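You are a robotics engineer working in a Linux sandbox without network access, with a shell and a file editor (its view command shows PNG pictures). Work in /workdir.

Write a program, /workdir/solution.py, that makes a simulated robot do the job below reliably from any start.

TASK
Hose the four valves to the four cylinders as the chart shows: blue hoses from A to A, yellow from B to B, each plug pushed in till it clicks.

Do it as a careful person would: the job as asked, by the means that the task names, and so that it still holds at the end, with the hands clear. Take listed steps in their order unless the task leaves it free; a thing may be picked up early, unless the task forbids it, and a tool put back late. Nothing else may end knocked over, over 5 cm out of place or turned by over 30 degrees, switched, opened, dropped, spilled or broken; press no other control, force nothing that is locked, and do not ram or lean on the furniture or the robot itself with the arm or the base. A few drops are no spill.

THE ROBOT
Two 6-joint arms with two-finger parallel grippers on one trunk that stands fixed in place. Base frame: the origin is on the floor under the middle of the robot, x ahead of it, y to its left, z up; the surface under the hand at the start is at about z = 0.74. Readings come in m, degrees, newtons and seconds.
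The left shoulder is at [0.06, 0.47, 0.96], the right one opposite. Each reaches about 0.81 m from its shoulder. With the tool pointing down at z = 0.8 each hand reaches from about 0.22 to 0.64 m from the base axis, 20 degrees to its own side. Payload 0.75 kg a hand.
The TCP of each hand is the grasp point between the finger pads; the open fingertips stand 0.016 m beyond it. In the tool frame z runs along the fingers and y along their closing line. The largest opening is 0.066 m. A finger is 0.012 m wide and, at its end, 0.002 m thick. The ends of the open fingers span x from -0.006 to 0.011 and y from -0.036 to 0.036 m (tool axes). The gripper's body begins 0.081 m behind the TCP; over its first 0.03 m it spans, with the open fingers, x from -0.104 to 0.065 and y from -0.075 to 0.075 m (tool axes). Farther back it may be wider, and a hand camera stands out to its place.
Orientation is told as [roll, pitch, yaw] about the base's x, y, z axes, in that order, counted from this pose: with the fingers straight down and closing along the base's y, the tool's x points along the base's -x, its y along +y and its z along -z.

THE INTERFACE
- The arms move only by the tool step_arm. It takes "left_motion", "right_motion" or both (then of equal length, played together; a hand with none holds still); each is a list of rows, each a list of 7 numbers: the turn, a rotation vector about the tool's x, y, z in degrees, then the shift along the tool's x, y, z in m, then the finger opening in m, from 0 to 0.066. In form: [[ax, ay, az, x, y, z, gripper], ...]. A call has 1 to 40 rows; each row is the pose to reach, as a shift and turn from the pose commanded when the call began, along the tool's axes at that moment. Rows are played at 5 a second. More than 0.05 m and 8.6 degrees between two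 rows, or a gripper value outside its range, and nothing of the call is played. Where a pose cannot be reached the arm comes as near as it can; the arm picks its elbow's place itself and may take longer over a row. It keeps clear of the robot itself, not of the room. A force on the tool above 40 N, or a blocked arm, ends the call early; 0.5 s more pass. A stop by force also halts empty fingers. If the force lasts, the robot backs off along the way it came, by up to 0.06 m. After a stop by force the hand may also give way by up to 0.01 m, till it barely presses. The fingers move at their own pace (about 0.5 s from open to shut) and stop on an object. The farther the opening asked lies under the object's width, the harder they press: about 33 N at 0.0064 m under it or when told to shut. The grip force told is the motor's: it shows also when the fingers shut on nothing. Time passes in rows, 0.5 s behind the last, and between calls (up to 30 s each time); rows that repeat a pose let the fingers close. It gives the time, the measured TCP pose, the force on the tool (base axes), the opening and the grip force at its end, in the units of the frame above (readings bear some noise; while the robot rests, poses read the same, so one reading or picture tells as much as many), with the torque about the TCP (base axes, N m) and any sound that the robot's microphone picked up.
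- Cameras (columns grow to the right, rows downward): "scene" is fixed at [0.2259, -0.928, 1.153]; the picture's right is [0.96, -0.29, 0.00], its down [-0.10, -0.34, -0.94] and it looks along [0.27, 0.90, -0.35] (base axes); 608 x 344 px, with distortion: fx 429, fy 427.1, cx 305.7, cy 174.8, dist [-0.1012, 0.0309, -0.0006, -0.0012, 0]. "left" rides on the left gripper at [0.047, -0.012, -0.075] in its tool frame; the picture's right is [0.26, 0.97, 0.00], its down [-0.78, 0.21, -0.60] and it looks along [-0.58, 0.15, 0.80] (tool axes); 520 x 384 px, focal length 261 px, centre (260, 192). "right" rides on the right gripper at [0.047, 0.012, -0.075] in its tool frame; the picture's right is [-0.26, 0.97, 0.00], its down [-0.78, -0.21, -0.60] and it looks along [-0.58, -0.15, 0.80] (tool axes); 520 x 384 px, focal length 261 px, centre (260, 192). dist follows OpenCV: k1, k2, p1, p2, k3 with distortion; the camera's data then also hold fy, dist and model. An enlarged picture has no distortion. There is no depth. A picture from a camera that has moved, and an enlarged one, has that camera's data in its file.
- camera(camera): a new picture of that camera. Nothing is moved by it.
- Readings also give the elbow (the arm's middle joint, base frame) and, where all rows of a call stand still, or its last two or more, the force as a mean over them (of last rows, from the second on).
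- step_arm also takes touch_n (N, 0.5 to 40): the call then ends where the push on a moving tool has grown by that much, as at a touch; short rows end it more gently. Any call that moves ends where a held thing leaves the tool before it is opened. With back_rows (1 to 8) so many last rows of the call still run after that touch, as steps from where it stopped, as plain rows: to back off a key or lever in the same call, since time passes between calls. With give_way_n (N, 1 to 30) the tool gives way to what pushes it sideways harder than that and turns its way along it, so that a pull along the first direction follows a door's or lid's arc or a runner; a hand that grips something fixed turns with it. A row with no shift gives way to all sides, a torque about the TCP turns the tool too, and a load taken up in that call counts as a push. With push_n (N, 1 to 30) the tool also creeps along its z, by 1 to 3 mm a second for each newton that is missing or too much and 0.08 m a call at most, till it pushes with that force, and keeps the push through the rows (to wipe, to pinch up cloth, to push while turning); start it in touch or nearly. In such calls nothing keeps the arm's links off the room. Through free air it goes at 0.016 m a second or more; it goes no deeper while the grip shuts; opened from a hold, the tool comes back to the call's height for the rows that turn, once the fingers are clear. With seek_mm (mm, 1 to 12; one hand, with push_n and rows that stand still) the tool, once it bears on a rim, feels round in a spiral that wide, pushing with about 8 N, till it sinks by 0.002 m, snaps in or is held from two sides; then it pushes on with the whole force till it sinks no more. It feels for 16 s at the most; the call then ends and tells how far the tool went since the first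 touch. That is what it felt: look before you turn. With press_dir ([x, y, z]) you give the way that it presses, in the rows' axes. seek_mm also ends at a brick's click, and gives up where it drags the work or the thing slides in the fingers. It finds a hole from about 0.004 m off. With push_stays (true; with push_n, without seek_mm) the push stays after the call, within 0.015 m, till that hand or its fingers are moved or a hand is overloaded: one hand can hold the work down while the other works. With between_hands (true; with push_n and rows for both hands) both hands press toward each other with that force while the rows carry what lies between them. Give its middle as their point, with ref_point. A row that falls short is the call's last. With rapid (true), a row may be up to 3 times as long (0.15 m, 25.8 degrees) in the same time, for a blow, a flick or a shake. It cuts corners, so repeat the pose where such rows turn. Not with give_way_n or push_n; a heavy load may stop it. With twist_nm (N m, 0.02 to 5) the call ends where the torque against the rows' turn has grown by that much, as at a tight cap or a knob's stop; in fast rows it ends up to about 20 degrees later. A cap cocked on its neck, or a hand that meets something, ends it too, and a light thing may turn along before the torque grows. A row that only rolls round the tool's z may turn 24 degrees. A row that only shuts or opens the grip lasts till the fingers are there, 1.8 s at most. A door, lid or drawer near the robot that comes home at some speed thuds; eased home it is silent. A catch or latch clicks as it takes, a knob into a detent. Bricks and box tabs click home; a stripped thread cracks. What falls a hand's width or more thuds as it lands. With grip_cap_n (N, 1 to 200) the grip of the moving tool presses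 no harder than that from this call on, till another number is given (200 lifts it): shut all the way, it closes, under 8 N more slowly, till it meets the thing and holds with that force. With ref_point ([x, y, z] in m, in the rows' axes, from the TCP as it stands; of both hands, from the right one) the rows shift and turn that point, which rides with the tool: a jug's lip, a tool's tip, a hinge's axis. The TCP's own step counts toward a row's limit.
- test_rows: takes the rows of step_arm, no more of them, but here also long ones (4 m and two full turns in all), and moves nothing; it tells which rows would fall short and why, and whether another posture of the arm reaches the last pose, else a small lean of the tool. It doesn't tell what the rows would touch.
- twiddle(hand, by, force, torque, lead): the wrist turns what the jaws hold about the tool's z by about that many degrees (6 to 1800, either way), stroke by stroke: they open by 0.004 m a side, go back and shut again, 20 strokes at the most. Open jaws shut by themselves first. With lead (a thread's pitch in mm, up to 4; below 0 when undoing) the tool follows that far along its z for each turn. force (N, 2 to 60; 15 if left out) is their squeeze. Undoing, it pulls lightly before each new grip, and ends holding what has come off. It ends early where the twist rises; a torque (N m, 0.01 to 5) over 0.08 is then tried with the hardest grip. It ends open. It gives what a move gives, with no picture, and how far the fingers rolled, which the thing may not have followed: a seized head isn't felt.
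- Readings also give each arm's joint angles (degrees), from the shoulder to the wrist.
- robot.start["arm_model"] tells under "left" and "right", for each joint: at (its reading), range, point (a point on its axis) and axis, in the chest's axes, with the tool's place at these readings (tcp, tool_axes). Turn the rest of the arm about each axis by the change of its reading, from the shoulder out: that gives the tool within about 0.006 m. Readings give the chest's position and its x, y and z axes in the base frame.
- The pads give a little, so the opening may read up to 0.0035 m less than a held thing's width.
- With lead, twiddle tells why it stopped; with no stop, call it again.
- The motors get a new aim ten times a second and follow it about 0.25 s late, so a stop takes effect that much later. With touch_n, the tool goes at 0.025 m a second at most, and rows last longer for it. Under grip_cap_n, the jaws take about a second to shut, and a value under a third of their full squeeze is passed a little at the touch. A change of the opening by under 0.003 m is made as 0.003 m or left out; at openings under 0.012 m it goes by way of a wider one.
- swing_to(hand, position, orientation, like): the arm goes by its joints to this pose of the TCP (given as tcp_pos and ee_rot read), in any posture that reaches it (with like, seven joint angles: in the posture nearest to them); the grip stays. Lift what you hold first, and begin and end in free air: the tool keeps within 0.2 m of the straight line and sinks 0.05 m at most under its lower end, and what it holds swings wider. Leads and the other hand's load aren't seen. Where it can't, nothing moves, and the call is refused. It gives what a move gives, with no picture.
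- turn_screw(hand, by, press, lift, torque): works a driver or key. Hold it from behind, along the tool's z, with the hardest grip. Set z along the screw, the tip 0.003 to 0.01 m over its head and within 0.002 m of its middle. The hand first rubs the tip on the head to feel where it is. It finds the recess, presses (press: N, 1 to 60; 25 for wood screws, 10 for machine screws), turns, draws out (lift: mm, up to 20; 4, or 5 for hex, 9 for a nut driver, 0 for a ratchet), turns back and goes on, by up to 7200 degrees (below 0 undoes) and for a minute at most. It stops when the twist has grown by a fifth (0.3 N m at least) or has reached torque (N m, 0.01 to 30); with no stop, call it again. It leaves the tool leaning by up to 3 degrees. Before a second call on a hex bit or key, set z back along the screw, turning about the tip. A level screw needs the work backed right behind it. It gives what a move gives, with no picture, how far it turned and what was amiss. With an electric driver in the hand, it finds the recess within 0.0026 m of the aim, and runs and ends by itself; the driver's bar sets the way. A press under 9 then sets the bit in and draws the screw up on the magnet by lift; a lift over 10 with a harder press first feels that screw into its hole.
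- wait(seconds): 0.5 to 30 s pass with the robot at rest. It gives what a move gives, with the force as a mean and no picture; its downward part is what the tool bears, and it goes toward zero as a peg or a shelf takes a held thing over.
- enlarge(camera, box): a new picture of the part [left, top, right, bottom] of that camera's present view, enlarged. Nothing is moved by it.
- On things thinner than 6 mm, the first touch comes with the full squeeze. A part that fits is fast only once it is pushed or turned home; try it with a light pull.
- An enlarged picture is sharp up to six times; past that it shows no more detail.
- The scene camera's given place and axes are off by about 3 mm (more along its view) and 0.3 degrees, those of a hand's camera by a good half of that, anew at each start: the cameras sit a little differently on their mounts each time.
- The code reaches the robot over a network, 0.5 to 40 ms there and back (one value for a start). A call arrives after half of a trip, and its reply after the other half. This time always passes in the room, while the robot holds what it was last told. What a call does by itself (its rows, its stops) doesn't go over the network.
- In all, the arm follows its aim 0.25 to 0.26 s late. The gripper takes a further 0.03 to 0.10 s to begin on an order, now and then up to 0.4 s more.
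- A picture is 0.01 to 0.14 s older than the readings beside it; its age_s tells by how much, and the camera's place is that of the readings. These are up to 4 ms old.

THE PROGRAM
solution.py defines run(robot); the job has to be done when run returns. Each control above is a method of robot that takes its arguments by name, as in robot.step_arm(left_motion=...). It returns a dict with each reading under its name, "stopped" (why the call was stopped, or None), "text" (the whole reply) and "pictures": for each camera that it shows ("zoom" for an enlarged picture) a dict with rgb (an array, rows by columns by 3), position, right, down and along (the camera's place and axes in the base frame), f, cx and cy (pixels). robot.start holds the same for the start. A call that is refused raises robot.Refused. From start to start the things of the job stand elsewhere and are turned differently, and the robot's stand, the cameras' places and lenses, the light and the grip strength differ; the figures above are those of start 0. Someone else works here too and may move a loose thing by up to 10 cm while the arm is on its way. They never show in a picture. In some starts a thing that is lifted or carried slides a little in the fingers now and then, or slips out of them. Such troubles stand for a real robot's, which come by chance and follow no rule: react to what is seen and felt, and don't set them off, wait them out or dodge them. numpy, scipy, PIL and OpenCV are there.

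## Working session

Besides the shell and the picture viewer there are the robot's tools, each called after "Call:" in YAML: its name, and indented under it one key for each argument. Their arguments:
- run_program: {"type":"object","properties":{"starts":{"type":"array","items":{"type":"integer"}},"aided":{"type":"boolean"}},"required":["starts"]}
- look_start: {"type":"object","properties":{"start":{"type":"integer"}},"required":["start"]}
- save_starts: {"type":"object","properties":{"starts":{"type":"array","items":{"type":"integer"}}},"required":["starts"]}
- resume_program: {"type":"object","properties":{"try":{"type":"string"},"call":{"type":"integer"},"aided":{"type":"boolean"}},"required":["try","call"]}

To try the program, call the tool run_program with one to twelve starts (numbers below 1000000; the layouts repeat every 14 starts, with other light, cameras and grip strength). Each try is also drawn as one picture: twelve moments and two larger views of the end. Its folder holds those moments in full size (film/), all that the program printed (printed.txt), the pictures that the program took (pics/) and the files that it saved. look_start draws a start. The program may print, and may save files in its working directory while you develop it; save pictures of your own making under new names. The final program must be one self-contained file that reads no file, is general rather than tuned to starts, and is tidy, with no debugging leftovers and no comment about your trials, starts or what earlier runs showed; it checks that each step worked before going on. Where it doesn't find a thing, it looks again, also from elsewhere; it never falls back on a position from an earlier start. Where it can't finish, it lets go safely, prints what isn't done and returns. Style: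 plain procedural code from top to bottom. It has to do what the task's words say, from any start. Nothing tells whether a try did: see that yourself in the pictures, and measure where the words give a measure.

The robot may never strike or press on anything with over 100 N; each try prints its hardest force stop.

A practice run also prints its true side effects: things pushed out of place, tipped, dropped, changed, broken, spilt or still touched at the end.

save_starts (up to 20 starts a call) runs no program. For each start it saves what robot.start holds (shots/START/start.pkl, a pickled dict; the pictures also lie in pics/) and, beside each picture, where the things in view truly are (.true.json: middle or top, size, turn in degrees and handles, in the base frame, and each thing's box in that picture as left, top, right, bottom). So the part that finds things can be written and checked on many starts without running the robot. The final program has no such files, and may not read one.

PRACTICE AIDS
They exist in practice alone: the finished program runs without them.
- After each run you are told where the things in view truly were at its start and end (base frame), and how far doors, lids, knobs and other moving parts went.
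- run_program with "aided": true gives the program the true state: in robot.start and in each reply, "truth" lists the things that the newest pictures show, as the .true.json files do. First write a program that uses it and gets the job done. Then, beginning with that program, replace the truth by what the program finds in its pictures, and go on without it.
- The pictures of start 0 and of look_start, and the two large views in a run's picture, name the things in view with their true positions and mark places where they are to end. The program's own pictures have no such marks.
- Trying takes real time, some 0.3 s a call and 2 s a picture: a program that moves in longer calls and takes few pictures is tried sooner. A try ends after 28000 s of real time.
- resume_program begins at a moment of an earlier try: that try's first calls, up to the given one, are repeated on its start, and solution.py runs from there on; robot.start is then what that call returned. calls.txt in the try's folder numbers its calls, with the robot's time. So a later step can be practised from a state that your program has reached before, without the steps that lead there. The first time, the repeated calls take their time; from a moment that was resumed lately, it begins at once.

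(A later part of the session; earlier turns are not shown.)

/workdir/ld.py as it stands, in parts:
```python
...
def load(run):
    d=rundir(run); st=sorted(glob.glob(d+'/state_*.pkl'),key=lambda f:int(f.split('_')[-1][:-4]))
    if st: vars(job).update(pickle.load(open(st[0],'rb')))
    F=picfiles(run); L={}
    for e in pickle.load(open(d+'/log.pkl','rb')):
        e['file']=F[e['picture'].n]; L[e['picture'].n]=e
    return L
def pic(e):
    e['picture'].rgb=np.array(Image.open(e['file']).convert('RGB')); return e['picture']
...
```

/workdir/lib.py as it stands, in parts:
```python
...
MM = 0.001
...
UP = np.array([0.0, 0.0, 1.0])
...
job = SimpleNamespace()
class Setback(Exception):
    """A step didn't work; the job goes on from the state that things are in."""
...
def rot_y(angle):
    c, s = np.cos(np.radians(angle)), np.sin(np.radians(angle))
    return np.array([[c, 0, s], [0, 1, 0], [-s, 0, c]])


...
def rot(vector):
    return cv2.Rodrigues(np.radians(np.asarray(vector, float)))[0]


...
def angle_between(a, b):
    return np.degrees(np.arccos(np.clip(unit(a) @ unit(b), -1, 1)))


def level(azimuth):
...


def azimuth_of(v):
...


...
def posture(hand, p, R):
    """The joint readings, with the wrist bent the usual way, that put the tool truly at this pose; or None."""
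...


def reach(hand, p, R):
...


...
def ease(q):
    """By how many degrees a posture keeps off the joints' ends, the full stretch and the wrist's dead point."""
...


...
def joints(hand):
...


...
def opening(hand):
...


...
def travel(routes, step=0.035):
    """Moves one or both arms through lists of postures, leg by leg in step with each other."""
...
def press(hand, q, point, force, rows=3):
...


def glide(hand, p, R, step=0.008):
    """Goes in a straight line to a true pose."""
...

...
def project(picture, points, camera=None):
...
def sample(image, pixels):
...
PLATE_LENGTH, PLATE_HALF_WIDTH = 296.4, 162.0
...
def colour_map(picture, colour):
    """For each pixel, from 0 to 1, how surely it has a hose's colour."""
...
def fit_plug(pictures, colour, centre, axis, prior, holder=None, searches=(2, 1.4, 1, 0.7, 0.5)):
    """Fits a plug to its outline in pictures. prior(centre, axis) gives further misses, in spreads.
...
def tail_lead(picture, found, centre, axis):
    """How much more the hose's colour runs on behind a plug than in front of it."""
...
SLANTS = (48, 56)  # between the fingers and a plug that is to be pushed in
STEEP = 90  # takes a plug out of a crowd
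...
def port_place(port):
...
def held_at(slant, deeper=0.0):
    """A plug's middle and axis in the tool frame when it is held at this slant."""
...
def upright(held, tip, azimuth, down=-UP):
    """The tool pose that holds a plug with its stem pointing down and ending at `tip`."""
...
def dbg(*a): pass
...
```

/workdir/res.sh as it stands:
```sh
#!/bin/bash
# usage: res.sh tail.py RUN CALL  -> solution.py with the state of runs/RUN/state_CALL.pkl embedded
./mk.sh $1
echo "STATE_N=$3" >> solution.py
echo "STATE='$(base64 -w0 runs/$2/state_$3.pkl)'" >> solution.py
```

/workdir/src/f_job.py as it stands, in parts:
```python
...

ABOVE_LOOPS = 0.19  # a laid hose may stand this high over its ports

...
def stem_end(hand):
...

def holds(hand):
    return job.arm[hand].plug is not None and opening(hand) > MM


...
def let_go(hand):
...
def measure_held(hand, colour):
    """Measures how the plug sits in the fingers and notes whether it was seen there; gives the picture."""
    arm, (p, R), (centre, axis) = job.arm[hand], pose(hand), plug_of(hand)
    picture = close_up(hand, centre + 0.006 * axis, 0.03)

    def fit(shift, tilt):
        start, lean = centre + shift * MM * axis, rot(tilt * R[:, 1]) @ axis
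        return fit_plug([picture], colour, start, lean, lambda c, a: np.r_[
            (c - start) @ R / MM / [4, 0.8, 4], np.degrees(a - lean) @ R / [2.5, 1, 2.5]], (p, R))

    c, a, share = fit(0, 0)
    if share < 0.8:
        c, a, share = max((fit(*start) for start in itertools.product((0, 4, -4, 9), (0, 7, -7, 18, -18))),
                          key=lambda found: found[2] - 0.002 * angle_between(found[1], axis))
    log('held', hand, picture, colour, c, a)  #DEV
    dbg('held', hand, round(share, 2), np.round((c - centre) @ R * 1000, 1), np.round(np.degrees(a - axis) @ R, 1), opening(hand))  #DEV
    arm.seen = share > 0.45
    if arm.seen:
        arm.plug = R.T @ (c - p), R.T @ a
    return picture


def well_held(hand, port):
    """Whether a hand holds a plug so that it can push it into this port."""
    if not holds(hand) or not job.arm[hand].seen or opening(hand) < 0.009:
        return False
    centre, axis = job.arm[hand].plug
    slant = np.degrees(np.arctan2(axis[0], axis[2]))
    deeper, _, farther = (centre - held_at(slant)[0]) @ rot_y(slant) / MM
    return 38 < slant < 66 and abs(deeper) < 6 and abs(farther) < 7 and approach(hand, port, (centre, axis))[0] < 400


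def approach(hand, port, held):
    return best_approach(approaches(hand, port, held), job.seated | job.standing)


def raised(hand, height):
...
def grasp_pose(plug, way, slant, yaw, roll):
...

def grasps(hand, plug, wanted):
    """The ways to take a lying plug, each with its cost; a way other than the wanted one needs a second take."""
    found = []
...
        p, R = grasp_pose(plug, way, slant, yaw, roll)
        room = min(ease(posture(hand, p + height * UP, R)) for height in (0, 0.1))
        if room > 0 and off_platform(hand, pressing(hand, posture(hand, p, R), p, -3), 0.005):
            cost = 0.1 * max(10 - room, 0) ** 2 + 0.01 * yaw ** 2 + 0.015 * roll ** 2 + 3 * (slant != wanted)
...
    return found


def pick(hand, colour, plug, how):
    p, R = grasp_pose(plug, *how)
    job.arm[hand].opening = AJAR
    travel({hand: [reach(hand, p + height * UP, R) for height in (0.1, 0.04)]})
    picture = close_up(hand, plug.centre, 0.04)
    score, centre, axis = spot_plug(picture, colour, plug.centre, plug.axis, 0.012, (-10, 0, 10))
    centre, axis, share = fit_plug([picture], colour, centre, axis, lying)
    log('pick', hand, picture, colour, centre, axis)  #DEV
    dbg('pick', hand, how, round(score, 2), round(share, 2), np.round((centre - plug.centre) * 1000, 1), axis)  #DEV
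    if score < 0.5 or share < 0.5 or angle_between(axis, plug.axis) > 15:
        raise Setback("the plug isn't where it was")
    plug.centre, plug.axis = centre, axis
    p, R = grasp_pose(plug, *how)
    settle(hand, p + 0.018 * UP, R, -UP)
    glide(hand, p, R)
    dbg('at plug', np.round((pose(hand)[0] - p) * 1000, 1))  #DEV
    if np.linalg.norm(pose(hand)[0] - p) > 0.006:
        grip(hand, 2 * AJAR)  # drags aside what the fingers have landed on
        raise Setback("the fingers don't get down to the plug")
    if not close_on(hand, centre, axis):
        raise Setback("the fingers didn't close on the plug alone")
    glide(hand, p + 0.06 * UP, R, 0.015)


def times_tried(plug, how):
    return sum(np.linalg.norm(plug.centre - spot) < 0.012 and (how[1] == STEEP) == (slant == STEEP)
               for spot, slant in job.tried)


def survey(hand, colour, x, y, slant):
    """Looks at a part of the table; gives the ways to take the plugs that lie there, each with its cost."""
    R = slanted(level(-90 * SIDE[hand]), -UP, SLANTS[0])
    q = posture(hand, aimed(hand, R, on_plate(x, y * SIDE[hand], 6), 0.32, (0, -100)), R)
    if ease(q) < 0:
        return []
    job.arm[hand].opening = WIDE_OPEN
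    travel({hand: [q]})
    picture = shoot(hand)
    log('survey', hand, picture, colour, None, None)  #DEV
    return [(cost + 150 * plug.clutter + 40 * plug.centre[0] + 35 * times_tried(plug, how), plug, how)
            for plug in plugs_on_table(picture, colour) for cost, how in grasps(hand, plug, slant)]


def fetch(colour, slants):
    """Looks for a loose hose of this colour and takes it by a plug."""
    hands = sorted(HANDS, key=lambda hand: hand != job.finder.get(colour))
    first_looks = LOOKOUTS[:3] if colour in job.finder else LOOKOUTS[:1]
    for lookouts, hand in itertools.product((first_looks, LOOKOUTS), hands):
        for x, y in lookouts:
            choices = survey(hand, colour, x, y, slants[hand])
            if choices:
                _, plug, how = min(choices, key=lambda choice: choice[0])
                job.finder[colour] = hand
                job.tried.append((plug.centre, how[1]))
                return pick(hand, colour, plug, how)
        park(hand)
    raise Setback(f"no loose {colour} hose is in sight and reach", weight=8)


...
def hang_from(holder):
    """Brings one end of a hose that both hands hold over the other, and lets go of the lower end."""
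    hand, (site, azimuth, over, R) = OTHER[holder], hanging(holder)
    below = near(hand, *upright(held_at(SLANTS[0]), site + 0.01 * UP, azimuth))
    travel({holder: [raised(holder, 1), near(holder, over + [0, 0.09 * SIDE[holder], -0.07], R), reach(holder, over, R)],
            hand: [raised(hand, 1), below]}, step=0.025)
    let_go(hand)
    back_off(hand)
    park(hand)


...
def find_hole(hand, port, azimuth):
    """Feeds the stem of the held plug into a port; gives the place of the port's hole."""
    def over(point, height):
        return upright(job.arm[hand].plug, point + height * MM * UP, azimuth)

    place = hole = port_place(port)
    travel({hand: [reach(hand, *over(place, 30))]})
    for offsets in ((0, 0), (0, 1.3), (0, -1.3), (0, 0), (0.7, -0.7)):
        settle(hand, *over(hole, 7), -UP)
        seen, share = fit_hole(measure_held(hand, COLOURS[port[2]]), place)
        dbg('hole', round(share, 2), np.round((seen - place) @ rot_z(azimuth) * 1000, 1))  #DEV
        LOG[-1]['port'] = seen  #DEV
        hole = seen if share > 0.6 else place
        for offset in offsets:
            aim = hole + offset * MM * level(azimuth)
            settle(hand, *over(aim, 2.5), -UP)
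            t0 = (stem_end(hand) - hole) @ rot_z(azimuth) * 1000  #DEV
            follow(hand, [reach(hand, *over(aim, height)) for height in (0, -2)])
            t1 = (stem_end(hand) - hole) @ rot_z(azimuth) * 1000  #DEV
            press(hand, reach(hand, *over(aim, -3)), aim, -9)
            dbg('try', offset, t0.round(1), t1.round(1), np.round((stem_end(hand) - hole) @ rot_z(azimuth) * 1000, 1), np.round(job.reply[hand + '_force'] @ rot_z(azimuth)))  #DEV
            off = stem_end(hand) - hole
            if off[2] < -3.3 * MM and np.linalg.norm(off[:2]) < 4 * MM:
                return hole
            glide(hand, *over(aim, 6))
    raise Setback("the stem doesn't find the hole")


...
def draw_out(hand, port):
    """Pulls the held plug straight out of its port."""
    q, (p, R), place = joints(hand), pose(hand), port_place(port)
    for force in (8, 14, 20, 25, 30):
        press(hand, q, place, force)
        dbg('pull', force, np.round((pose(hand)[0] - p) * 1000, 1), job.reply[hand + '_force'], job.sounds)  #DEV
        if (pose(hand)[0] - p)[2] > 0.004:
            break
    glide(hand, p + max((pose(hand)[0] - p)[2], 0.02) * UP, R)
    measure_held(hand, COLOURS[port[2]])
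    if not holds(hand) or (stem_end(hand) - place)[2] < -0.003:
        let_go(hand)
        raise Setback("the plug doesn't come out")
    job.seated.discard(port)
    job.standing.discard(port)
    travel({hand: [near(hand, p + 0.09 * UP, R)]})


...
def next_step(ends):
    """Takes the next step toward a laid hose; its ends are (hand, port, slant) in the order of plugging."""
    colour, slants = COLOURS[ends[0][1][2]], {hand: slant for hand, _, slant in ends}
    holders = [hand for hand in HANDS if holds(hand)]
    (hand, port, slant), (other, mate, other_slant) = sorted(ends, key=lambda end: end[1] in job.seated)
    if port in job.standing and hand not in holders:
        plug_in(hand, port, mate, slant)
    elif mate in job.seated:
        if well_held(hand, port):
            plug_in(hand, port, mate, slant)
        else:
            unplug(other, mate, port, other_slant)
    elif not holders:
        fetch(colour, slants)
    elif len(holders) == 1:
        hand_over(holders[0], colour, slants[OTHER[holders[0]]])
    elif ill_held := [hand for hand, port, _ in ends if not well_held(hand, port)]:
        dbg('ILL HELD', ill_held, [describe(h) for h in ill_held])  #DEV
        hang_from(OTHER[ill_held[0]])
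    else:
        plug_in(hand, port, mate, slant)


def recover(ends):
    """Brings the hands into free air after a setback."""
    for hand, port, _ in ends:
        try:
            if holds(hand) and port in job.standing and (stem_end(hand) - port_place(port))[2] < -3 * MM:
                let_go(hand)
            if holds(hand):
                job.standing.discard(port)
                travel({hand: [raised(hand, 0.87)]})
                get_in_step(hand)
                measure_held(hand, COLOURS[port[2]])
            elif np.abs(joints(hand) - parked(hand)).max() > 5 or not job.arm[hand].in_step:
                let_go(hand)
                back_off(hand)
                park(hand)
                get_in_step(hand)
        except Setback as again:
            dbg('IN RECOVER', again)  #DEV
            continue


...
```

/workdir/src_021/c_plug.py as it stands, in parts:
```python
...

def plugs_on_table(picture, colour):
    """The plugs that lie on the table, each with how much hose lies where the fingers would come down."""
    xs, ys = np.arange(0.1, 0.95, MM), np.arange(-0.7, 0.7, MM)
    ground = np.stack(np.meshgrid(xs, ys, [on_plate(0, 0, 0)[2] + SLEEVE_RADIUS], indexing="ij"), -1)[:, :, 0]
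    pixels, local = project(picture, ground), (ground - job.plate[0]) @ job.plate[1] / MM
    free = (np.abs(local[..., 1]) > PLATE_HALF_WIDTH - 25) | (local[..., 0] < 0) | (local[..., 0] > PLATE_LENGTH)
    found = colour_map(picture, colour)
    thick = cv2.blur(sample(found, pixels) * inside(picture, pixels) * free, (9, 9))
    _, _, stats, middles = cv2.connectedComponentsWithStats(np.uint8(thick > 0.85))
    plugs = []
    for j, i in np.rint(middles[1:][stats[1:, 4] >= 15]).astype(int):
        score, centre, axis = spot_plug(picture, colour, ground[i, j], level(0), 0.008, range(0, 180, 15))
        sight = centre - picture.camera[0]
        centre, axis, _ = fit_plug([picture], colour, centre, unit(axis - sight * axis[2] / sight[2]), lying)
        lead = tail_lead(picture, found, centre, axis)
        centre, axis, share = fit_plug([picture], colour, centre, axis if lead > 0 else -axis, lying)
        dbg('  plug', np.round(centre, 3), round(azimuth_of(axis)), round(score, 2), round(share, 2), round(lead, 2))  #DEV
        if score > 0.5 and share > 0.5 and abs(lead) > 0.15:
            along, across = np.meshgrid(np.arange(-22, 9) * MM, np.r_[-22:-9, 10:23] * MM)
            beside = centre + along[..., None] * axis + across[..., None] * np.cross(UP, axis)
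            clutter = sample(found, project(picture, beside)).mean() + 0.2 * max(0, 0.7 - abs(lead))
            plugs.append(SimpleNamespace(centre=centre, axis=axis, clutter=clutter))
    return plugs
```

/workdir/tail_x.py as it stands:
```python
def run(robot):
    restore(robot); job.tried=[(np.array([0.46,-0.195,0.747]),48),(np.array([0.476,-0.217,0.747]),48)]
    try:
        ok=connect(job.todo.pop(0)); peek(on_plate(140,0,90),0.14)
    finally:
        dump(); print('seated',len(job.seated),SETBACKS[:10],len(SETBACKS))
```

Call:
resume_program:
  try: "022_start61"
  call: 398

```text
start 61: the program ran to its end; ended at 1009 s after 264 calls; force stops 7, the hardest at 40 N; side effects: rig yellow pluga is still touched; picture: runs/026_start61/film.png
truly, at the start (base frame, m): blue air hose middle [0.41, 0.31, 0.743]; blue hose plug middle [0.343, 0.233, 0.746], turned -20.0 degrees; blue hose plug middle [0.382, 0.212, 0.746], turned -18.0 degrees; blue air hose middle [0.491, 0.363, 0.745]; blue hose plug middle [0.444, 0.262, 0.746], turned 164.0 degrees; blue hose plug middle [0.489, 0.274, 0.746], turned 159.0 degrees; blue air hose middle [0.555, 0.33, 0.744]; blue hose plug middle [0.536, 0.237, 0.746], turned 4.0 degrees; blue hose plug middle [0.58, 0.224, 0.746], turned 4.0 degrees; blue air hose middle [0.705, 0.319, 0.743]; blue hose plug middle [0.658, 0.229, 0.746], turned -9.0 degrees; blue hose plug middle [0.7, 0.217, 0.746], turned -1.0 degrees; yellow air hose middle [0.401, -0.337, 0.744]; yellow hose plug middle [0.342, -0.249, 0.746], turned 23.0 degrees; yellow hose plug middle [0.384, -0.242, 0.746], turned 24.0 degrees; yellow air hose middle [0.458, -0.308, 0.745]
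truly, at the end (base frame, m): blue air hose middle [0.495, -0.085, 0.815]; blue hose plug middle [0.522, -0.04, 0.806], turned 115.0 degrees; blue hose plug middle [0.448, -0.072, 0.805], turned 80.0 degrees; blue air hose middle [0.505, 0.077, 0.813]; blue hose plug middle [0.522, 0.12, 0.806], turned 159.0 degrees; blue hose plug middle [0.448, 0.024, 0.805], turned 94.0 degrees; blue air hose middle [0.507, 0.077, 0.814]; blue hose plug middle [0.448, 0.072, 0.805], turned 109.0 degrees; blue hose plug middle [0.522, 0.04, 0.806], turned 92.0 degrees; blue air hose middle [0.523, -0.039, 0.839]; blue hose plug middle [0.448, -0.024, 0.805], turned 177.0 degrees; blue hose plug middle [0.522, -0.12, 0.806], turned 48.0 degrees; yellow air hose middle [0.509, 0.096, 0.87]; yellow hose plug middle [0.6, 0.04, 0.806], turned 134.0 degrees; yellow hose plug middle [0.402, 0.072, 0.805], turned 52.0 degrees; yellow air hose middle [0.524, -0.072, 0.84]
seated 14 [(718, 'the plug keeps out of the fi'), (829, "the plug doesn't go home; a "), (851, "the plug doesn't come out"), (874, ' the force on the tool passe'), (878, ' the force on the tool passe'), (883, ' the force on the tool passe'), (897, 'the plug is gone'), (921, 'no hanging plug shows'), (942, 'no hanging plug shows'), (985, ' the force on the tool passe')] 11
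```

```bash
cd /workdir && grep -v -E "  plug \[|upright" runs/026_start61/dev.log | cut -c1-175 | head -120
```

```text
402 658.5 pick right (-1, 90, 0, 0) 0.86 0.8 [ 0.1 -0.   0.5] [0.9376 0.3454 0.0413]
404 661.7 at plug [-0.4  0.3  1.1]
405 663.0 closed right 0.0116 ('slant -92', array([-12.6,   0. ,   8.5]))
409 674.6 held right 0.88 [-0.2  0.3  2. ] [ 0.4  0.5 -4.5] 0.0116
414 677.1 hangs [-22.  29.  13.] [-1. -1.]
416 679.1   off [30.4 -0.2 -0.6]
418 680.8   off [ 0.9 -0.3 -0.4]
419 682.2 closed left 0.0111 ('slant 48', array([1.2, 0. , 0.4]))
420 682.2 held left 0.93 [ 0.2 -0.  -0.4] [-0.2 -0.1  0.2] 0.0111
421 688.8 ILL HELD ['right'] [('slant -97', array([-10.9,   0.3,   8.9]))]
428 708.2 held left 0.91 [0.7 0.6 0.1] [-0.   0.6  0. ] 0.0109
435 711.9 hangs [15. 18. 48.] [-29. -45.]
437 718.0 SETBACK the plug keeps out of the fingers
440 719.0 held left 0.91 [0.1 0.2 0.2] [ 0.1 -0.2 -0.1] 0.0109
446 733.0 held left 0.98 [-0.1 -0.1  0.2] [-0.6 -0.1  0.7] 0.0109
457 739.0 hangs [25. -2. 50.] [ 12. -52.]
459 742.3   off [15.3  7.6  0.4]
461 743.7   off [-0.2 -2.  -0.4]
462 745.1 closed right 0.0109 ('slant 54', array([2.3, 0. , 2.1]))
463 745.1 held right 0.5 [ 0.2 -0.4 -1.2] [-1.8 -0.6  2.3] 0.0109
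464 752.7 plug_in left ('cylinder', 0, 'B') 0.4895450358597448 -55 ('slant 47', array([1.7, 0.6, 1.1]))
468 759.4 held left 0.98 [-0.6 -0.8 -0.8] [-0.3 -0.5  0.3] 0.0109
468 759.4 hole 1.0 [0.1 0.3 0.2]
471 763.1 try 0 [-0.  -0.1  1.7] [ 0.4  0.2 -0.9] [ 0.1  0.1 -5.4] [-5. -2. 13.]
472 764.3 push 14 [  0.    0.3 -10.4] [-7. -3. 19.] [-0.1  0.3 -0.4 -0.6  0.4  0.5] snap
474 765.6 held left 0.73 [ 2.3 -0.3 -1.7] [ 5.7 -1.1 -7. ] 0.0109
474 765.6 SEAT ('cylinder', 0, 'B') snap [-1.6  2.1 10.7] True
477 773.5 plug_in right ('valve', 1, 'B') 1.2298216749588036 20 ('slant 51', array([ 3.6, -0.4,  1.4]))
481 779.6 held right 0.67 [ 1.9  0.1 -6.6] [-9.1 -0.8  8.9] 0.0107
481 779.6 hole 0.97 [ 0.2 -0.2  0.4]
484 784.4 try 0 [1.8 1.7 7.7] [2.1 2.9 3.5] [ 1.9  2.8 -0.6] [ 1.  1. 13.]
488 789.4 try 0 [0.6 0.9 4.1] [1.8 1.  2.7] [ 1.6  0.9 -1.3] [-2. -0. 13.]
491 791.9 held right 0.65 [-0.7 -0.2  1.4] [ 2.2 -0.2 -1.8] 0.0109
491 791.9 hole 0.61 [ 0.3 -0.1  0.4]
494 796.1 try 0 [ 2.  -1.9  1.8] [ 2.  -1.8  1.5] [ 2.1 -1.8 -2. ] [-6. -7. 13.]
498 801.1 try 1.3 [-0.   1.1  2.7] [2.2 0.7 0.9] [ 2.6  1.1 -1.8] [ 2.  3. 14.]
501 803.6 held right 0.63 [ 2.2  0.8 -6. ] [-8.2  0.1  5.9] 0.0109
501 803.6 hole 0.67 [ 0.3 -0.3  0.4]
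504 808.0 try 0 [-0.2  0.2  4.8] [ 2.2 -0.1  3.3] [ 4.  -1.  -0.3] [-1. -1. 13.]
508 812.8 try -1.3 [-0.4 -1.4  2.3] [ 0.1 -0.6  2.5] [ 2.2 -2.3 -2.7] [ 2. -1. 13.]
511 815.7 held right 0.47 [ 2.  -0.3  2.7] [-6.4  0.1  3.3] 0.0107
511 815.7 hole 0.47 [ 0.  -0.3  0.1]
514 820.0 try 0 [-2.2 -2.3 -2.9] [-0.8 -0.7 -3.3] [-1.6 -1.9 -6.4] [-6. -5. 12.]
515 821.1 push 14 [  0.2  -3.1 -14.7] [-1. -3. 14.] [-0.2  0.6 -0.1 -0.   0.1  0.1] 
516 822.2 push 20 [  0.2  -3.3 -14.8] [-6. -6. 21.] [-0.2  0.7 -0.4 -0.   0.4  0.2] 
517 823.5 push 25 [  1.2  -3.2 -16.8] [ 4.  2. 23.] [-0.2  0.8  0.  -0.4 -0.4  0.4] 
519 824.8 held right 0.41 [ 0.4 -0.1 -4.2] [-2.6 -2.8  0.9] 0.0099
519 824.8 SEAT ('valve', 1, 'B')  [ 1.8 -2.1  5.2] False
520 826.6 pull 8 [ 3.   6.3 16.3] [1.0, 0.2, 0.3] 
522 827.5 held right 0.4 [ 0.3 -0.4 -2.2] [-3.8 -3.1  1.3] 0.0099
523 829.4 SETBACK the plug doesn't go home; a hose may lie under it
526 830.4 held right 0.49 [-1.3 -0.1 -2.3] [14.9  2.5 -9.5] 0.0099
530 840.6 closed left 0.0109 ('slant 48', array([3.2, 0. , 0.9]))
531 840.6 held left 0.72 [-0.1 -0.2 -0.2] [-1.2  1.6  1.3] 0.0109
532 842.4 pull 8 [-0.  -0.1  0.1] [10.8, -6.5, -16.0] 
533 843.5 pull 14 [-0.  -0.   0.1] [10.8, -5.0, -20.9] 
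534 844.6 pull 20 [0.2 0.1 0.1] [2.3, -1.6, -27.1] 
535 845.8 pull 25 [ 0.5 -0.3  0.9] [3.2, -1.6, -30.4] 
536 846.9 pull 30 [ 0.7 -0.5  1.3] [4.7, -1.9, -32.1] 
538 848.7 held left 0.75 [-0.1  0.1  1.4] [-1.7 -1.   1.8] 0.0109
539 850.6 SETBACK the plug doesn't come out
545 857.5 held right 0.41 [-2.2 -0.6 -3.4] [-17.   -0.7  10.4] 0.0097
549 867.7 closed left 0.0109 ('slant 48', array([4.2, 0. , 1. ]))
550 867.7 held left 0.73 [-0.7 -0.  -1.2] [-1.  -1.   1.1] 0.0109
551 869.5 pull 8 [-0.2 -0.1  0. ] [11.4, -6.0, -15.4] 
552 870.6 pull 14 [-0.3 -0.1  0.2] [8.9, -3.4, -23.0] 
553 871.8 pull 20 [ 0.2 -0.7  1. ] [14.4, -8.1, -26.3] 
554 872.9 pull 25 [ 0.3 -0.7  1.2] [7.9, -3.8, -30.4] 
555 874.4 TEXT ['stopped in row 3 (left hand): the force on the tool passed its limit at 40 N (the readings are from after the stop); the commanded pose is now the measured on
555 874.4 SETBACK stopped in row 3 (left hand): the force on the tool passed its limit at 40 N (the readings are from after the stop); the commanded pose is now the measured o
557 875.6 TEXT ['stopped in row 3 (left hand): the force on the tool passed its limit at 40 N (the readings are from after the stop); the commanded pose is now the measured on
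557 875.6 IN RECOVER stopped in row 3 (left hand): the force on the tool passed its limit at 40 N (the readings are from after the stop); the commanded pose is now the measure
559 876.6 held right 0.43 [-2.8 -0.2 -4.2] [ 5.2 -0.4 -5.2] 0.0097
560 878.4 TEXT ['stopped in row 3 (left hand): the force on the tool passed its limit at 40 N (the readings are from after the stop); the commanded pose is now the measured on
560 878.4 SETBACK stopped in row 3 (left hand): the force on the tool passed its limit at 40 N (the readings are from after the stop); the commanded pose is now the measured o
562 879.6 TEXT ['stopped in row 3 (left hand): the force on the tool passed its limit at 40 N (the readings are from after the stop); the commanded pose is now the measured on
562 879.6 IN RECOVER stopped in row 3 (left hand): the force on the tool passed its limit at 40 N (the readings are from after the stop); the commanded pose is now the measure
565 881.3 held right 0.43 [-3.5 -0.2 -4.4] [ 4.6 -2.  -4.6] 0.0095
566 883.1 TEXT ['stopped in row 3 (left hand): the force on the tool passed its limit at 40 N (the readings are from after the stop); the commanded pose is now the measured on
566 883.1 SETBACK stopped in row 3 (left hand): the force on the tool passed its limit at 40 N (the readings are from after the stop); the commanded pose is now the measured o
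568 884.4 TEXT ['stopped in row 3 (left hand): the force on the tool passed its limit at 40 N (the readings are from after the stop); the commanded pose is now the measured on
568 884.4 IN RECOVER stopped in row 3 (left hand): the force on the tool passed its limit at 40 N (the readings are from after the stop); the commanded pose is now the measure
571 886.1 held right 0.47 [-2.5  0.1 -6.1] [ 0.3 -1.4 -0.3] 0.0095
572 889.7 TEXT ['heard: pop']
575 895.3 closed left 0.0 ('slant 47', array([ 2.7,  0. , -2.3]))
576 897.3 SETBACK the plug is gone
583 905.1 held right 0.43 [-2.3  0.7 -5. ] [-0.  -1.3 -0. ] 0.0095
587 918.0 held right 0.43 [ 2.   0.3 -2.9] [-10.   -0.    7.2] 0.0095
592 921.2 SETBACK no hanging plug shows
598 928.2 held right 0.39 [-3.4  0.4 -1.2] [ 1.6 -0.4 -1.5] 0.0095
601 935.0 held right 0.42 [-3.4  0.6 -2. ] [ 4.3  0.4 -4.3] 0.0094
615 942.3 SETBACK no hanging plug shows
621 949.5 held right 0.49 [0.1 0.1 1.4] [-5.9 -1.4  4.6] 0.0094
624 955.9 held right 0.49 [-3.7  0.8 -4. ] [ 6.8  0.4 -5.5] 0.0094
627 957.8 hangs [-9. 68. 47.] [20. 13.]
629 960.1   off [27.7 -2.5  6.2]
631 961.8   off [0.9 0.2 1. ]
632 963.2 closed left 0.0111 ('slant 49', array([ 0.8,  0. , -0.6]))
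633 963.2 held left 0.93 [ 0.7  0.3 -0.1] [-1.6 -1.1  1.8] 0.0111
634 970.4 ILL HELD ['right'] [('slant 43', array([ 15.8,   0.8, -14.8]))]
639 985.4 TEXT ['stopped in row 3 (left hand): the force on the tool passed its limit at 40 N (the readings are from after the stop); the commanded pose is now the measured on
639 985.4 SETBACK stopped in row 3 (left hand): the force on the tool passed its limit at 40 N (the readings are from after the stop); the commanded pose is now the measured o
643 987.1 held left 0.29 [0.7 0.5 0.8] [ 4.   0.5 -4.6] 0.0109
650 998.9 held left 0.36 [-2.8  0.7 -4.7] [ 0.8  1.  -0.8] 0.0109
655 1002.0 SETBACK no hanging plug shows
658 1003.2 held left 0.35 [ 0.8  0.5 -4.1] [-13.5  -0.7  10.4] 0.0109
```

```bash
cd /workdir && cp runs/022_start61/state_398.pkl runs/026_start61/ 2>/dev/null; python3 - <<'EOF'
from ld import *
L=load('026_start61'); print([(n,e['kind']) for n,e in L.items() if 405<n<470])
EOF
python3 ld.py 4 0.8 026_start61:409,428,435,438,457,460,463,481,491,511,519,524
```

```text
[(409, 'held'), (410, 'upright'), (412, 'upright'), (414, 'upright'), (416, 'upright'), (418, 'upright'), (420, 'held'), (428, 'held'), (429, 'upright'), (431, 'upright'), (433, 'upright'), (435, 'upright'), (437, 'upright'), (438, 'peek'), (440, 'held'), (446, 'held'), (447, 'upright'), (449, 'upright'), (451, 'upright'), (453, 'upright'), (455, 'upright'), (457, 'upright'), (459, 'upright'), (461, 'upright'), (463, 'held'), (468, 'held')]Traceback (most recent call last):
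  File "/workdir/ld.py", line 31, in <module>
    for e in ([L[int(n)]] if n.isdigit() else [e for e in L.values() if e['kind']==n]):
               ~^^^^^^^^
KeyError: 460
```

View /workdir/m.png

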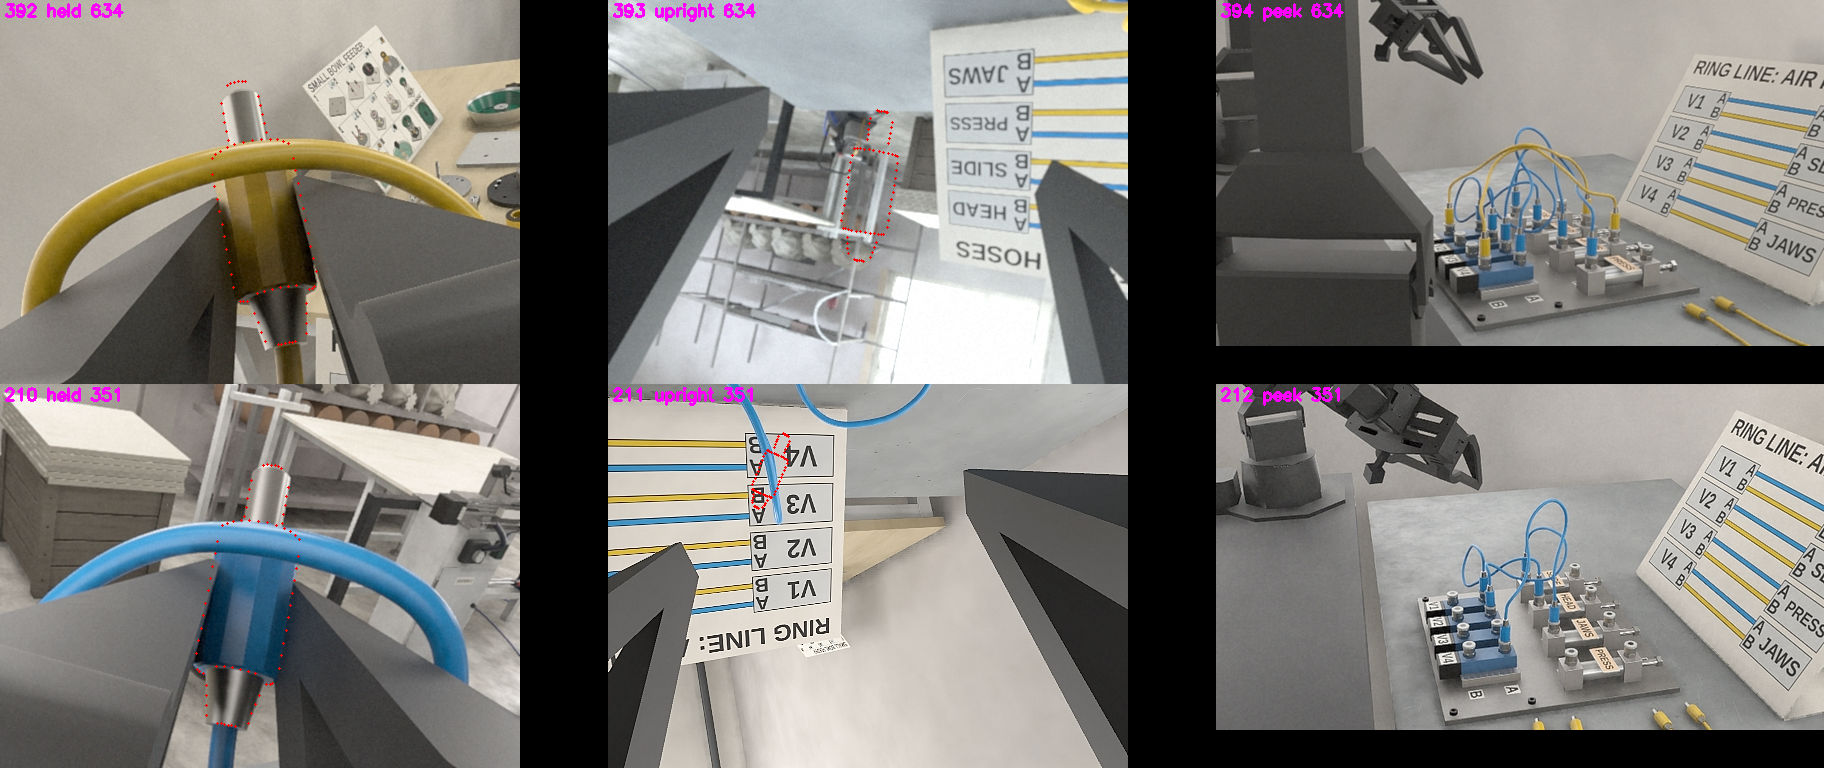

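```bash
cd /workdir && python3 ld.py 4 0.75 026_start61:409,428,435,438,457,461,463,481,491,511,519,524
```

```text
(no output)
```

View /workdir/m.png

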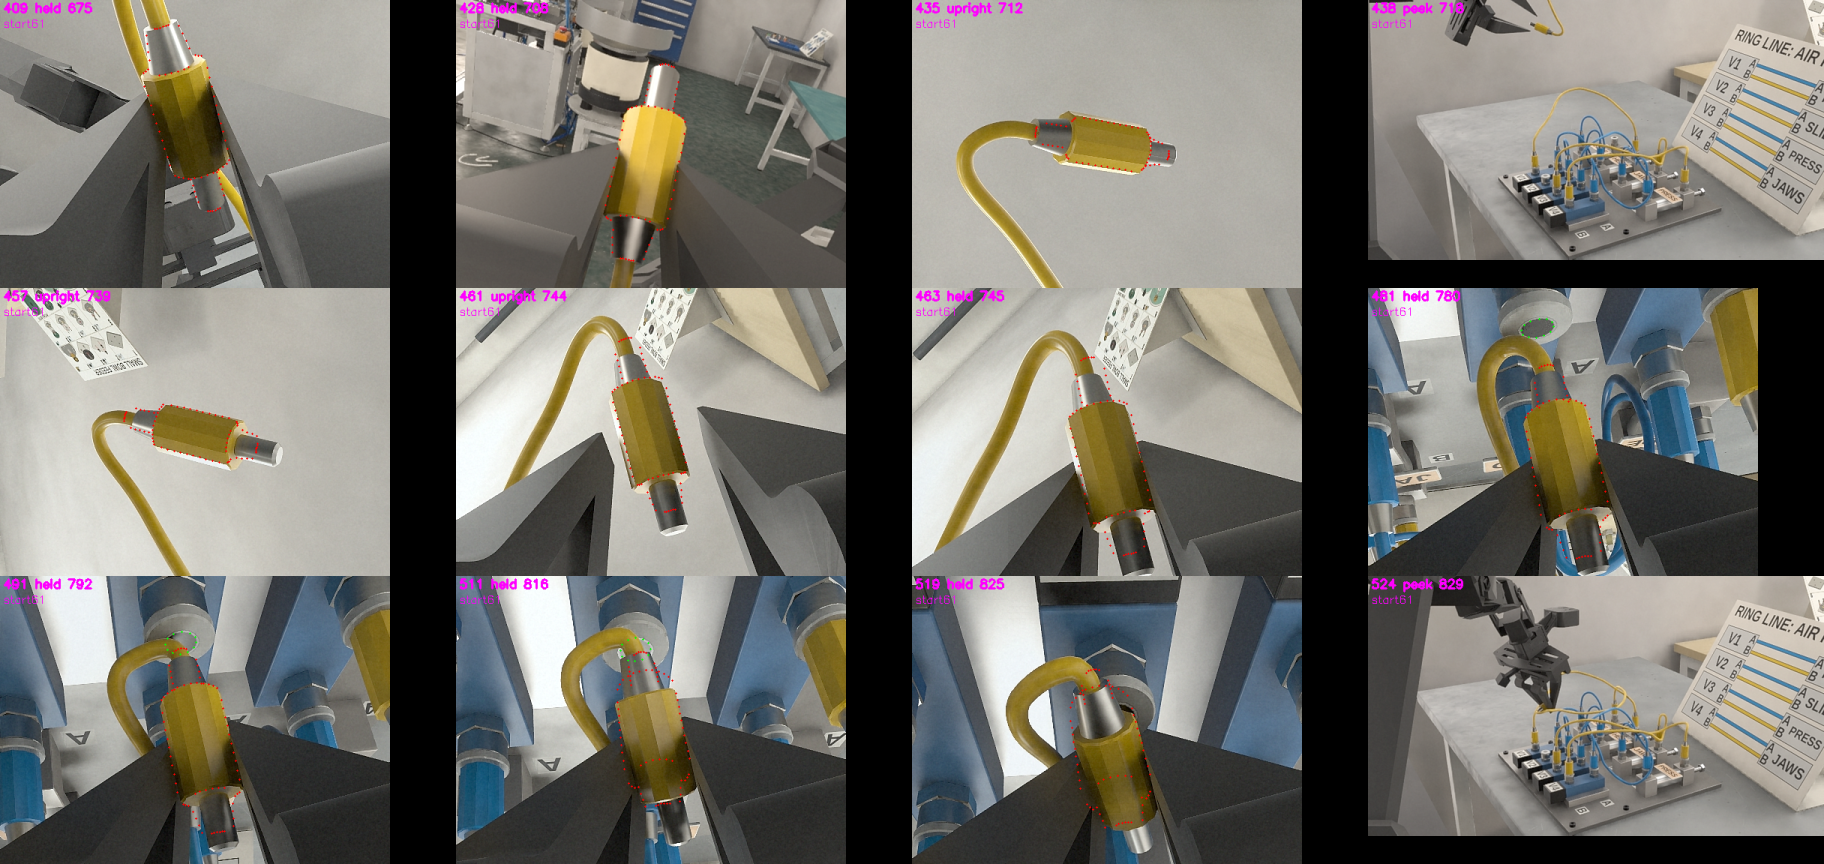

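```bash
cd /workdir && python3 - <<'EOF'
import glob,re,numpy as np
n=0; shares=[]
for f in sorted(glob.glob('runs/02[012]*/dev.log')):
    prev=''; last={}
    for l in open(f):
        w=l.split()
        if len(w)>3 and w[2]=='held':
            A=[np.array(x.split(),float) for x in re.findall(r'\[([-\d\s.e]+)\]',l)]; n+=1
            ctx=last.get(w[3],''); shares.append((float(w[4]),ctx))
            if ctx not in('push','pull') and (np.linalg.norm(A[0])>3.5 or np.linalg.norm(A[1])>9) and not ('021_start47' in f and int(w[0])>250): print(f[5:16],w[0],ctx,w[3],w[4],A[0],A[1],w[-1])
            last[w[3]]='held'
        elif len(w)>3 and w[2]=='closed': last[w[3]]='closed'
        elif len(w)>3 and w[2] in('push','pull'): last={k:(w[2] if k==cur else v) for k,v in last.items()}
        elif len(w)>3 and w[2]=='plug_in': cur=w[3]
print(n)
for c in ('closed','held','push'): print(c,np.percentile([s for s,k in shares if k==c],[0,1,5,25,50]))
EOF
```

```text
020_start29 226 held right 0.92 [ 0.6  0.1 -2.1] [ 5.7 -1.4 -7.7] 0.0108
020_start33 646 held left 0.43 [-3.1  1.   4.5] [-16.1  -0.5   2.3] 0.0115
020_start33 652 held left 0.43 [-3.2  0.9  3.7] [-15.4  -0.6   2.1] 0.0115
020_start33 658 held left 0.44 [-2.3  1.2  3.1] [-14.9  -0.6   2. ] 0.0115
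020_start33 664 held left 0.47 [-3.5  1.3  4.9] [-16.   -0.6   2.3] 0.0115
020_start33 684 held left 0.42 [-1.8  0.3  3.4] [-18.   -0.4   2.9] 0.0115
020_start33 690 held left 0.49 [-1.1  0.3  2.2] [-17.2  -0.7   2.6] 0.0115
020_start33 703 held left 0.41 [-3.5 -0.9 -8.8] [1.2 0.2 0. ] 0.0115
020_start33 709 held left 0.46 [-0.4 -0.   0.5] [-17.5  -0.8   2.7] 0.0115
020_start33 716 held left 0.44 [ 1.8 -0.  -3.2] [ 2.6 -0.  -0.8] 0.0115
020_start33 722 held left 0.47 [ 0.3  0.  -1. ] [-16.8  -0.7   2.5] 0.0115
020_start33 738 held left 0.42 [-1.  -0.1  2.5] [-18.6  -0.7   3.1] 0.0115
020_start33 744 held left 0.47 [-0.3  0.2  0.8] [-17.4  -0.7   2.7] 0.0115
020_start33 751 held left 0.42 [ 2.1 -0.3 -3.3] [ 3.   0.1 -0.9] 0.0115
020_start33 757 held left 0.47 [-0.1 -0.   0.3] [-17.9  -0.7   2.9] 0.0115
020_start33 770 held left 0.5 [-0.1 -0.3  0.4] [-18.   -0.5   2.9] 0.0115
020_start33 790 held left 0.47 [ 0.4 -0.3 -0.3] [-17.9  -0.8   2.9] 0.0115
020_start33 810 held left 0.42 [-0.5  0.1 -0.1] [-17.9  -0.7   2.9] 0.0115
020_start33 816 held left 0.49 [ 0.1  0.1 -0.6] [-17.3  -0.9   2.7] 0.0115
020_start33 832 held left 0.44 [ 3.1 -0.9 -6. ] [-12.4  -1.2   1.4] 0.0115
020_start33 838 held left 0.46 [-0.4 -0.1  0.4] [-17.7  -0.7   2.8] 0.0115
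020_start33 845 held left 0.42 [ 2.3 -0.5 -3.7] [ 3.4 -0.4 -1. ] 0.0115
020_start33 851 held left 0.49 [-0.1  0.2  0. ] [-17.7  -0.7   2.8] 0.0114
020_start33 864 held left 0.46 [-0.1 -0.2  0.4] [-18.   -0.7   2.9] 0.0114
020_start33 871 held left 0.47 [ 2.2 -0.5 -3.7] [ 3.1 -0.5 -0.9] 0.0114
020_start33 905 held left 0.48 [-1.2  0.2  2.3] [-16.6  -1.    2.5] 0.0114
020_start33 912 held left 0.47 [ 2.1 -0.4 -3.5] [ 2.9 -0.5 -0.8] 0.0114
020_start33 928 held left 0.48 [-1.7  0.6  2.8] [-16.   -1.1   2.3] 0.0114
020_start33 948 held left 0.49 [-2.3  0.2  3.3] [-16.5  -1.    2.4] 0.0114
020_start33 990 held left 0.45 [ 1.9 -0.7 -3.4] [ 2.7 -0.2 -0.7] 0.0112
020_start36 150 closed left 0.9 [-2.8 -0.4  3.4] [ 13.7   1.  -25. ] 0.0107
021_start49 110 closed right 0.9 [ 2.   0.3 -4.1] [-4.1 -1.7  5.5] 0.0109
021_start49 128 closed right 0.87 [ 0.9  0.  -5.6] [-6.3  0.7  6.8] 0.0109
021_start51 365 closed right 0.87 [-2.4 -0.2  2.5] [  8.3  -1.5 -11.7] 0.0115
021_start53 421 held left 0.63 [-2.6  0.4  4.7] [  8.7  -1.2 -12.6] 0.0108
021_start53 431 held left 0.95 [ 2.6 -0.3 -4.4] [-7.8  1.6 11.5] 0.0108
022_start57 43 closed left 0.92 [-0.4  1.1  0.8] [ 5.7  0.5 -7. ] 0.0109
022_start57 225 held left 0.73 [ 1.6 -1.6  0.8] [ 6.6 -0.3 -8.3] 0.0108
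022_start61 201 closed left 0.88 [0.5 0.4 3.5] [-3.6 -0.7  4.2] 0.0109
022_start66 105 closed left 0.82 [-3.   0.7  2. ] [  9.5   0.6 -14. ] 0.0115
1352
closed [0.71 0.76 0.81 0.86 0.9 ]
held [0.38   0.4197 0.46   0.85   0.9   ]
push [0.5  0.58 0.62 0.68 0.71]
```

```bash
cd /workdir && cat > t.py <<'EOF'
from ld import *
from multiprocessing import Pool
def work(d):
    out=[]
    for n,e in load(d).items():
        if e['kind']!='held' or (n%3 and '026' not in d): continue
        P=pic(e); p,R=e['pose']; centre,axis=e['c'],e['a']
        def fit(shift,tilt):
            start, lean = centre + shift * MM * axis, rot(tilt * R[:, 1]) @ axis
            return fit_plug([P], e['colour'], start, lean, lambda c, a: np.r_[(c - start) @ R / MM / [4, 0.8, 4], np.degrees(a - lean) @ R / [2.5, 1, 2.5]], (p, R))
        out.append((d[5:],n,e['hand'],round(fit(0,0)[2],2),round(max(fit(s,t)[2] for s in (0,) for t in (180,170,190)),2),round(tail_lead(P,colour_map(P,e['colour']),centre,axis),2)))
    return out
if __name__=='__main__':
    R=Pool(2).map(work,['runs/026_start61','runs/022_start57','runs/022_start66'])
    print([r[1:] for r in R[0] if r[1]<560])
    A=np.array([r[3:] for r in R[1]+R[2]]); print(len(A),np.percentile(A,[0,5,50,100],axis=0),(A[:,0]-A[:,1]).min())
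EOF
python3 t.py | sed 's/np.float[0-9]*//g'
```

```text
[(409, 'right', (0.86), (0.52), (1.0)), (420, 'left', (0.93), (0.51), (1.0)), (428, 'left', (0.91), (0.55), (1.0)), (440, 'left', (0.91), (0.62), (1.0)), (446, 'left', (0.98), (0.43), (1.0)), (463, 'right', (0.45), (0.6), (-0.35)), (468, 'left', (0.98), (0.53), (1.0)), (474, 'left', (0.7), (0.56), (1.0)), (481, 'right', (0.59), (0.96), (-0.43)), (491, 'right', (0.66), (0.82), (-0.25)), (501, 'right', (0.62), (0.8), (-0.29)), (511, 'right', (0.43), (0.5), (-0.47)), (519, 'right', (0.34), (0.38), (-0.43)), (522, 'right', (0.37), (0.27), (-0.5)), (526, 'right', (0.47), (0.39), (0.88)), (531, 'left', (0.73), (0.46), (0.99)), (538, 'left', (0.74), (0.57), (1.0)), (545, 'right', (0.4), (0.43), (-0.42)), (550, 'left', (0.73), (0.54), (1.0)), (559, 'right', (0.36), (0.35), (-0.2))]
36 [[0.54   0.39   0.09  ]
 [0.635  0.4575 0.3125]
 [0.77   0.54   0.96  ]
 [0.98   0.71   1.    ]] -0.010000000000000009
```

```bash
cd /workdir && python3 - <<'EOF'
s=open('src/c_plug.py').read()
s=s.replace('''def plugs_on_table(picture, colour):
    """The plugs that lie on the table, each with how much hose lies where the fingers would come down."""''','''def clutter(picture, found, centre, axis, room):
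    """How much hose lies within `room` of a lying plug, where the fingers would come down."""
    along, across = np.meshgrid(np.arange(-room, room - 13 * MM, MM), np.arange(0.01, room + MM / 2, MM))
    return np.mean([sample(found, project(picture, centre + along[..., None] * axis
                                          + side * across[..., None] * np.cross(UP, axis))) for side in (-1, 1)])


def plugs_on_table(picture, colour):''')
a=s.index('            along, across = np.meshgrid(np.arange(-22, 9)'); b=s.index('    return plugs',a)
s=s[:a]+'''            doubt = clutter(picture, found, centre, axis, 0.022) + 0.2 * max(0, 0.7 - abs(lead))
            plugs.append(SimpleNamespace(centre=centre, axis=axis, doubt=doubt, picture=picture))
'''+s[b:]
open('src/c_plug.py','w').write(s)

s=open('src/f_job.py').read()
s=s.replace("150 * plug.clutter","150 * plug.doubt")
s=s.replace('''        c, a, share = max((fit(*start) for start in itertools.product((0, 4, -4, 9), (0, 7, -7, 18, -18))),
                          key=lambda found: found[2] - 0.002 * angle_between(found[1], axis))
''','''        c, a, share = max((fit(*start) for start in itertools.product((0, 4, -4, 9), (0, 7, -7, 18, -18))),
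                          key=lambda found: found[2] - 0.002 * angle_between(found[1], axis))
        if tail_lead(picture, colour_map(picture, colour), c, a) < -0.1:
            c, a, share = max([(c, a, share)] + [fit(0, tilt) for tilt in (170, 180, 190)], key=lambda found: found[2])
''')
a=s.index('def well_held('); b=s.index('def approach(')
s=s[:a]+'''def well_held(hand, port, slack=1):
    """Whether a hand holds a plug so that it can push it into this port; with slack, at least stand it there."""
    if not holds(hand) or not job.arm[hand].seen or opening(hand) < 0.009:
        return False
    centre, axis = job.arm[hand].plug
    slant = np.degrees(np.arctan2(axis[0], axis[2]))
    deeper, _, farther = (centre - held_at(slant)[0]) @ rot_y(slant) / MM
    limits = np.array([14, 6, 7, 400]) * slack
    return np.all(np.abs([slant - 52, deeper, farther, approach(hand, port, (centre, axis))[0]]) < limits)


'''+s[b:]
s=s.replace('''def grasps(hand, plug, wanted):
    """The ways to take a lying plug, each with its cost; a way other than the wanted one needs a second take."""''','''def awkward(how):
    return how[0] < 0 or how[1] == STEEP


def grasps(hand, plug, wanted):
    """The ways to take a lying plug, each with its cost."""''')
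s=s.replace('''    for way, slant, yaw, roll in itertools.product((1, -1), (*SLANTS, STEEP), (0, -10, 10, -20, 20), (0, -8, 8, -16, 16)):
        p, R = grasp_pose(plug, way, slant, yaw, roll)
''','''    for how in itertools.product((1, -1), (*SLANTS, STEEP), (0, -10, 10, -20, 20), (0, -8, 8, -16, 16)):
        (_, slant, yaw, roll), (p, R) = how, grasp_pose(plug, *how)
''')
s=s.replace("found.append((cost + 30 * (way < 0 or slant == STEEP), (way, slant, yaw, roll)))","found.append((cost + 30 * awkward(how), how))")
s=s.replace('''def times_tried(''','''def lay_out(hand, colour, plug, how):
    """Puts a plug that had to be taken awkwardly down again, where it can be taken well."""
    found, shifts, choices = colour_map(plug.picture, colour), np.arange(-0.12, 0.13, 0.03), []
    for x, y, angle in itertools.product(shifts, shifts, range(-150, 151, 30)):
        moved = SimpleNamespace(centre=plug.centre + [x, y, 0], axis=level(azimuth_of(plug.axis) + angle))
        along, across, _ = (moved.centre - job.plate[0]) @ job.plate[1] / MM
        if 40 < along < 280 and 50 < abs(across) - PLATE_HALF_WIDTH < 260:
            down, again = (posture(hand, *grasp_pose(moved, *way)) for way in (how, (1, SLANTS[0], 0, 0)))
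            if min(ease(down), ease(again)) > 8 and np.abs(down - joints(hand)).max() < 170:
                # A plug keeps its new direction best if its hose trails behind it.
                cost = 2 * np.hypot(x, y) - [x, y] @ moved.axis[:2] + 0.0005 * abs(angle) - 0.004 * min(ease(again), 25)
                choices.append((cost + 4 * clutter(plug.picture, found, moved.centre, moved.axis, 0.04), moved))
    if choices:
        p, R = grasp_pose(min(choices, key=lambda choice: choice[0])[1], *how)
        dbg('lay out', p, azimuth_of(min(choices, key=lambda choice: choice[0])[1].axis))  #DEV
        travel({hand: [reach(hand, p + 0.03 * UP, R)]}, step=0.015)
        glide(hand, p + 0.001 * UP, R)
        let_go(hand)
        travel({hand: [raised(hand, p[2] + 0.1)]})


def times_tried(''')
s=s.replace('''                return pick(hand, colour, plug, how)
''','''                pick(hand, colour, plug, how)
                return lay_out(hand, colour, plug, how) if awkward(how) else None
''')
s=s.replace("upright(held_at(SLANTS[0]), site + 0.01 * UP, azimuth)","upright(held_at(SLANTS[0]), site + 0.04 * UP, azimuth)")
s=s.replace('''        hole = seen if share > 0.6 else place
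''','''        if not well_held(hand, port, SLACK):
            raise Setback("the plug has moved in the fingers")
        hole = seen if share > 0.6 else place
''')
s=s.replace("        if well_held(hand, port):\n            plug_in","        if well_held(hand, port, SLACK):\n            plug_in")
s=s.replace("ABOVE_LOOPS = 0.19  #","SLACK = 1.7\nABOVE_LOOPS = 0.19  #")
s=s.replace("for force in (8, 14, 20, 25, 30):\n        press(hand, q, place, force)","for force in (8, 16, 24, 32, 42):\n        press(hand, q, place, force)")
s=s.replace('''            if holds(hand) and port in job.standing and (stem_end(hand) - port_place(port))[2] < -3 * MM:
                let_go(hand)
            if holds(hand):
                job.standing.discard(port)
''','''            if holds(hand) and in_port(hand, port):
                let_go(hand)
            if holds(hand):
                job.standing.discard(port)
                job.seated.discard(port)
''')
s=s.replace('''    if not holds(hand) or (stem_end(hand) - place)[2] < -0.003:
        let_go(hand)
''','''    if not holds(hand) or in_port(hand, port):
        let_go(hand)
''')
s=s.replace('''def holds(hand):''','''def in_port(hand, port):
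    off = stem_end(hand) - port_place(port)
    return off[2] < -3 * MM and np.linalg.norm(off[:2]) < 8 * MM


def holds(hand):''')
open('src/f_job.py','w').write(s)
EOF
./res.sh tail_x.py 022_start61 398
```

```text
(no output)
```

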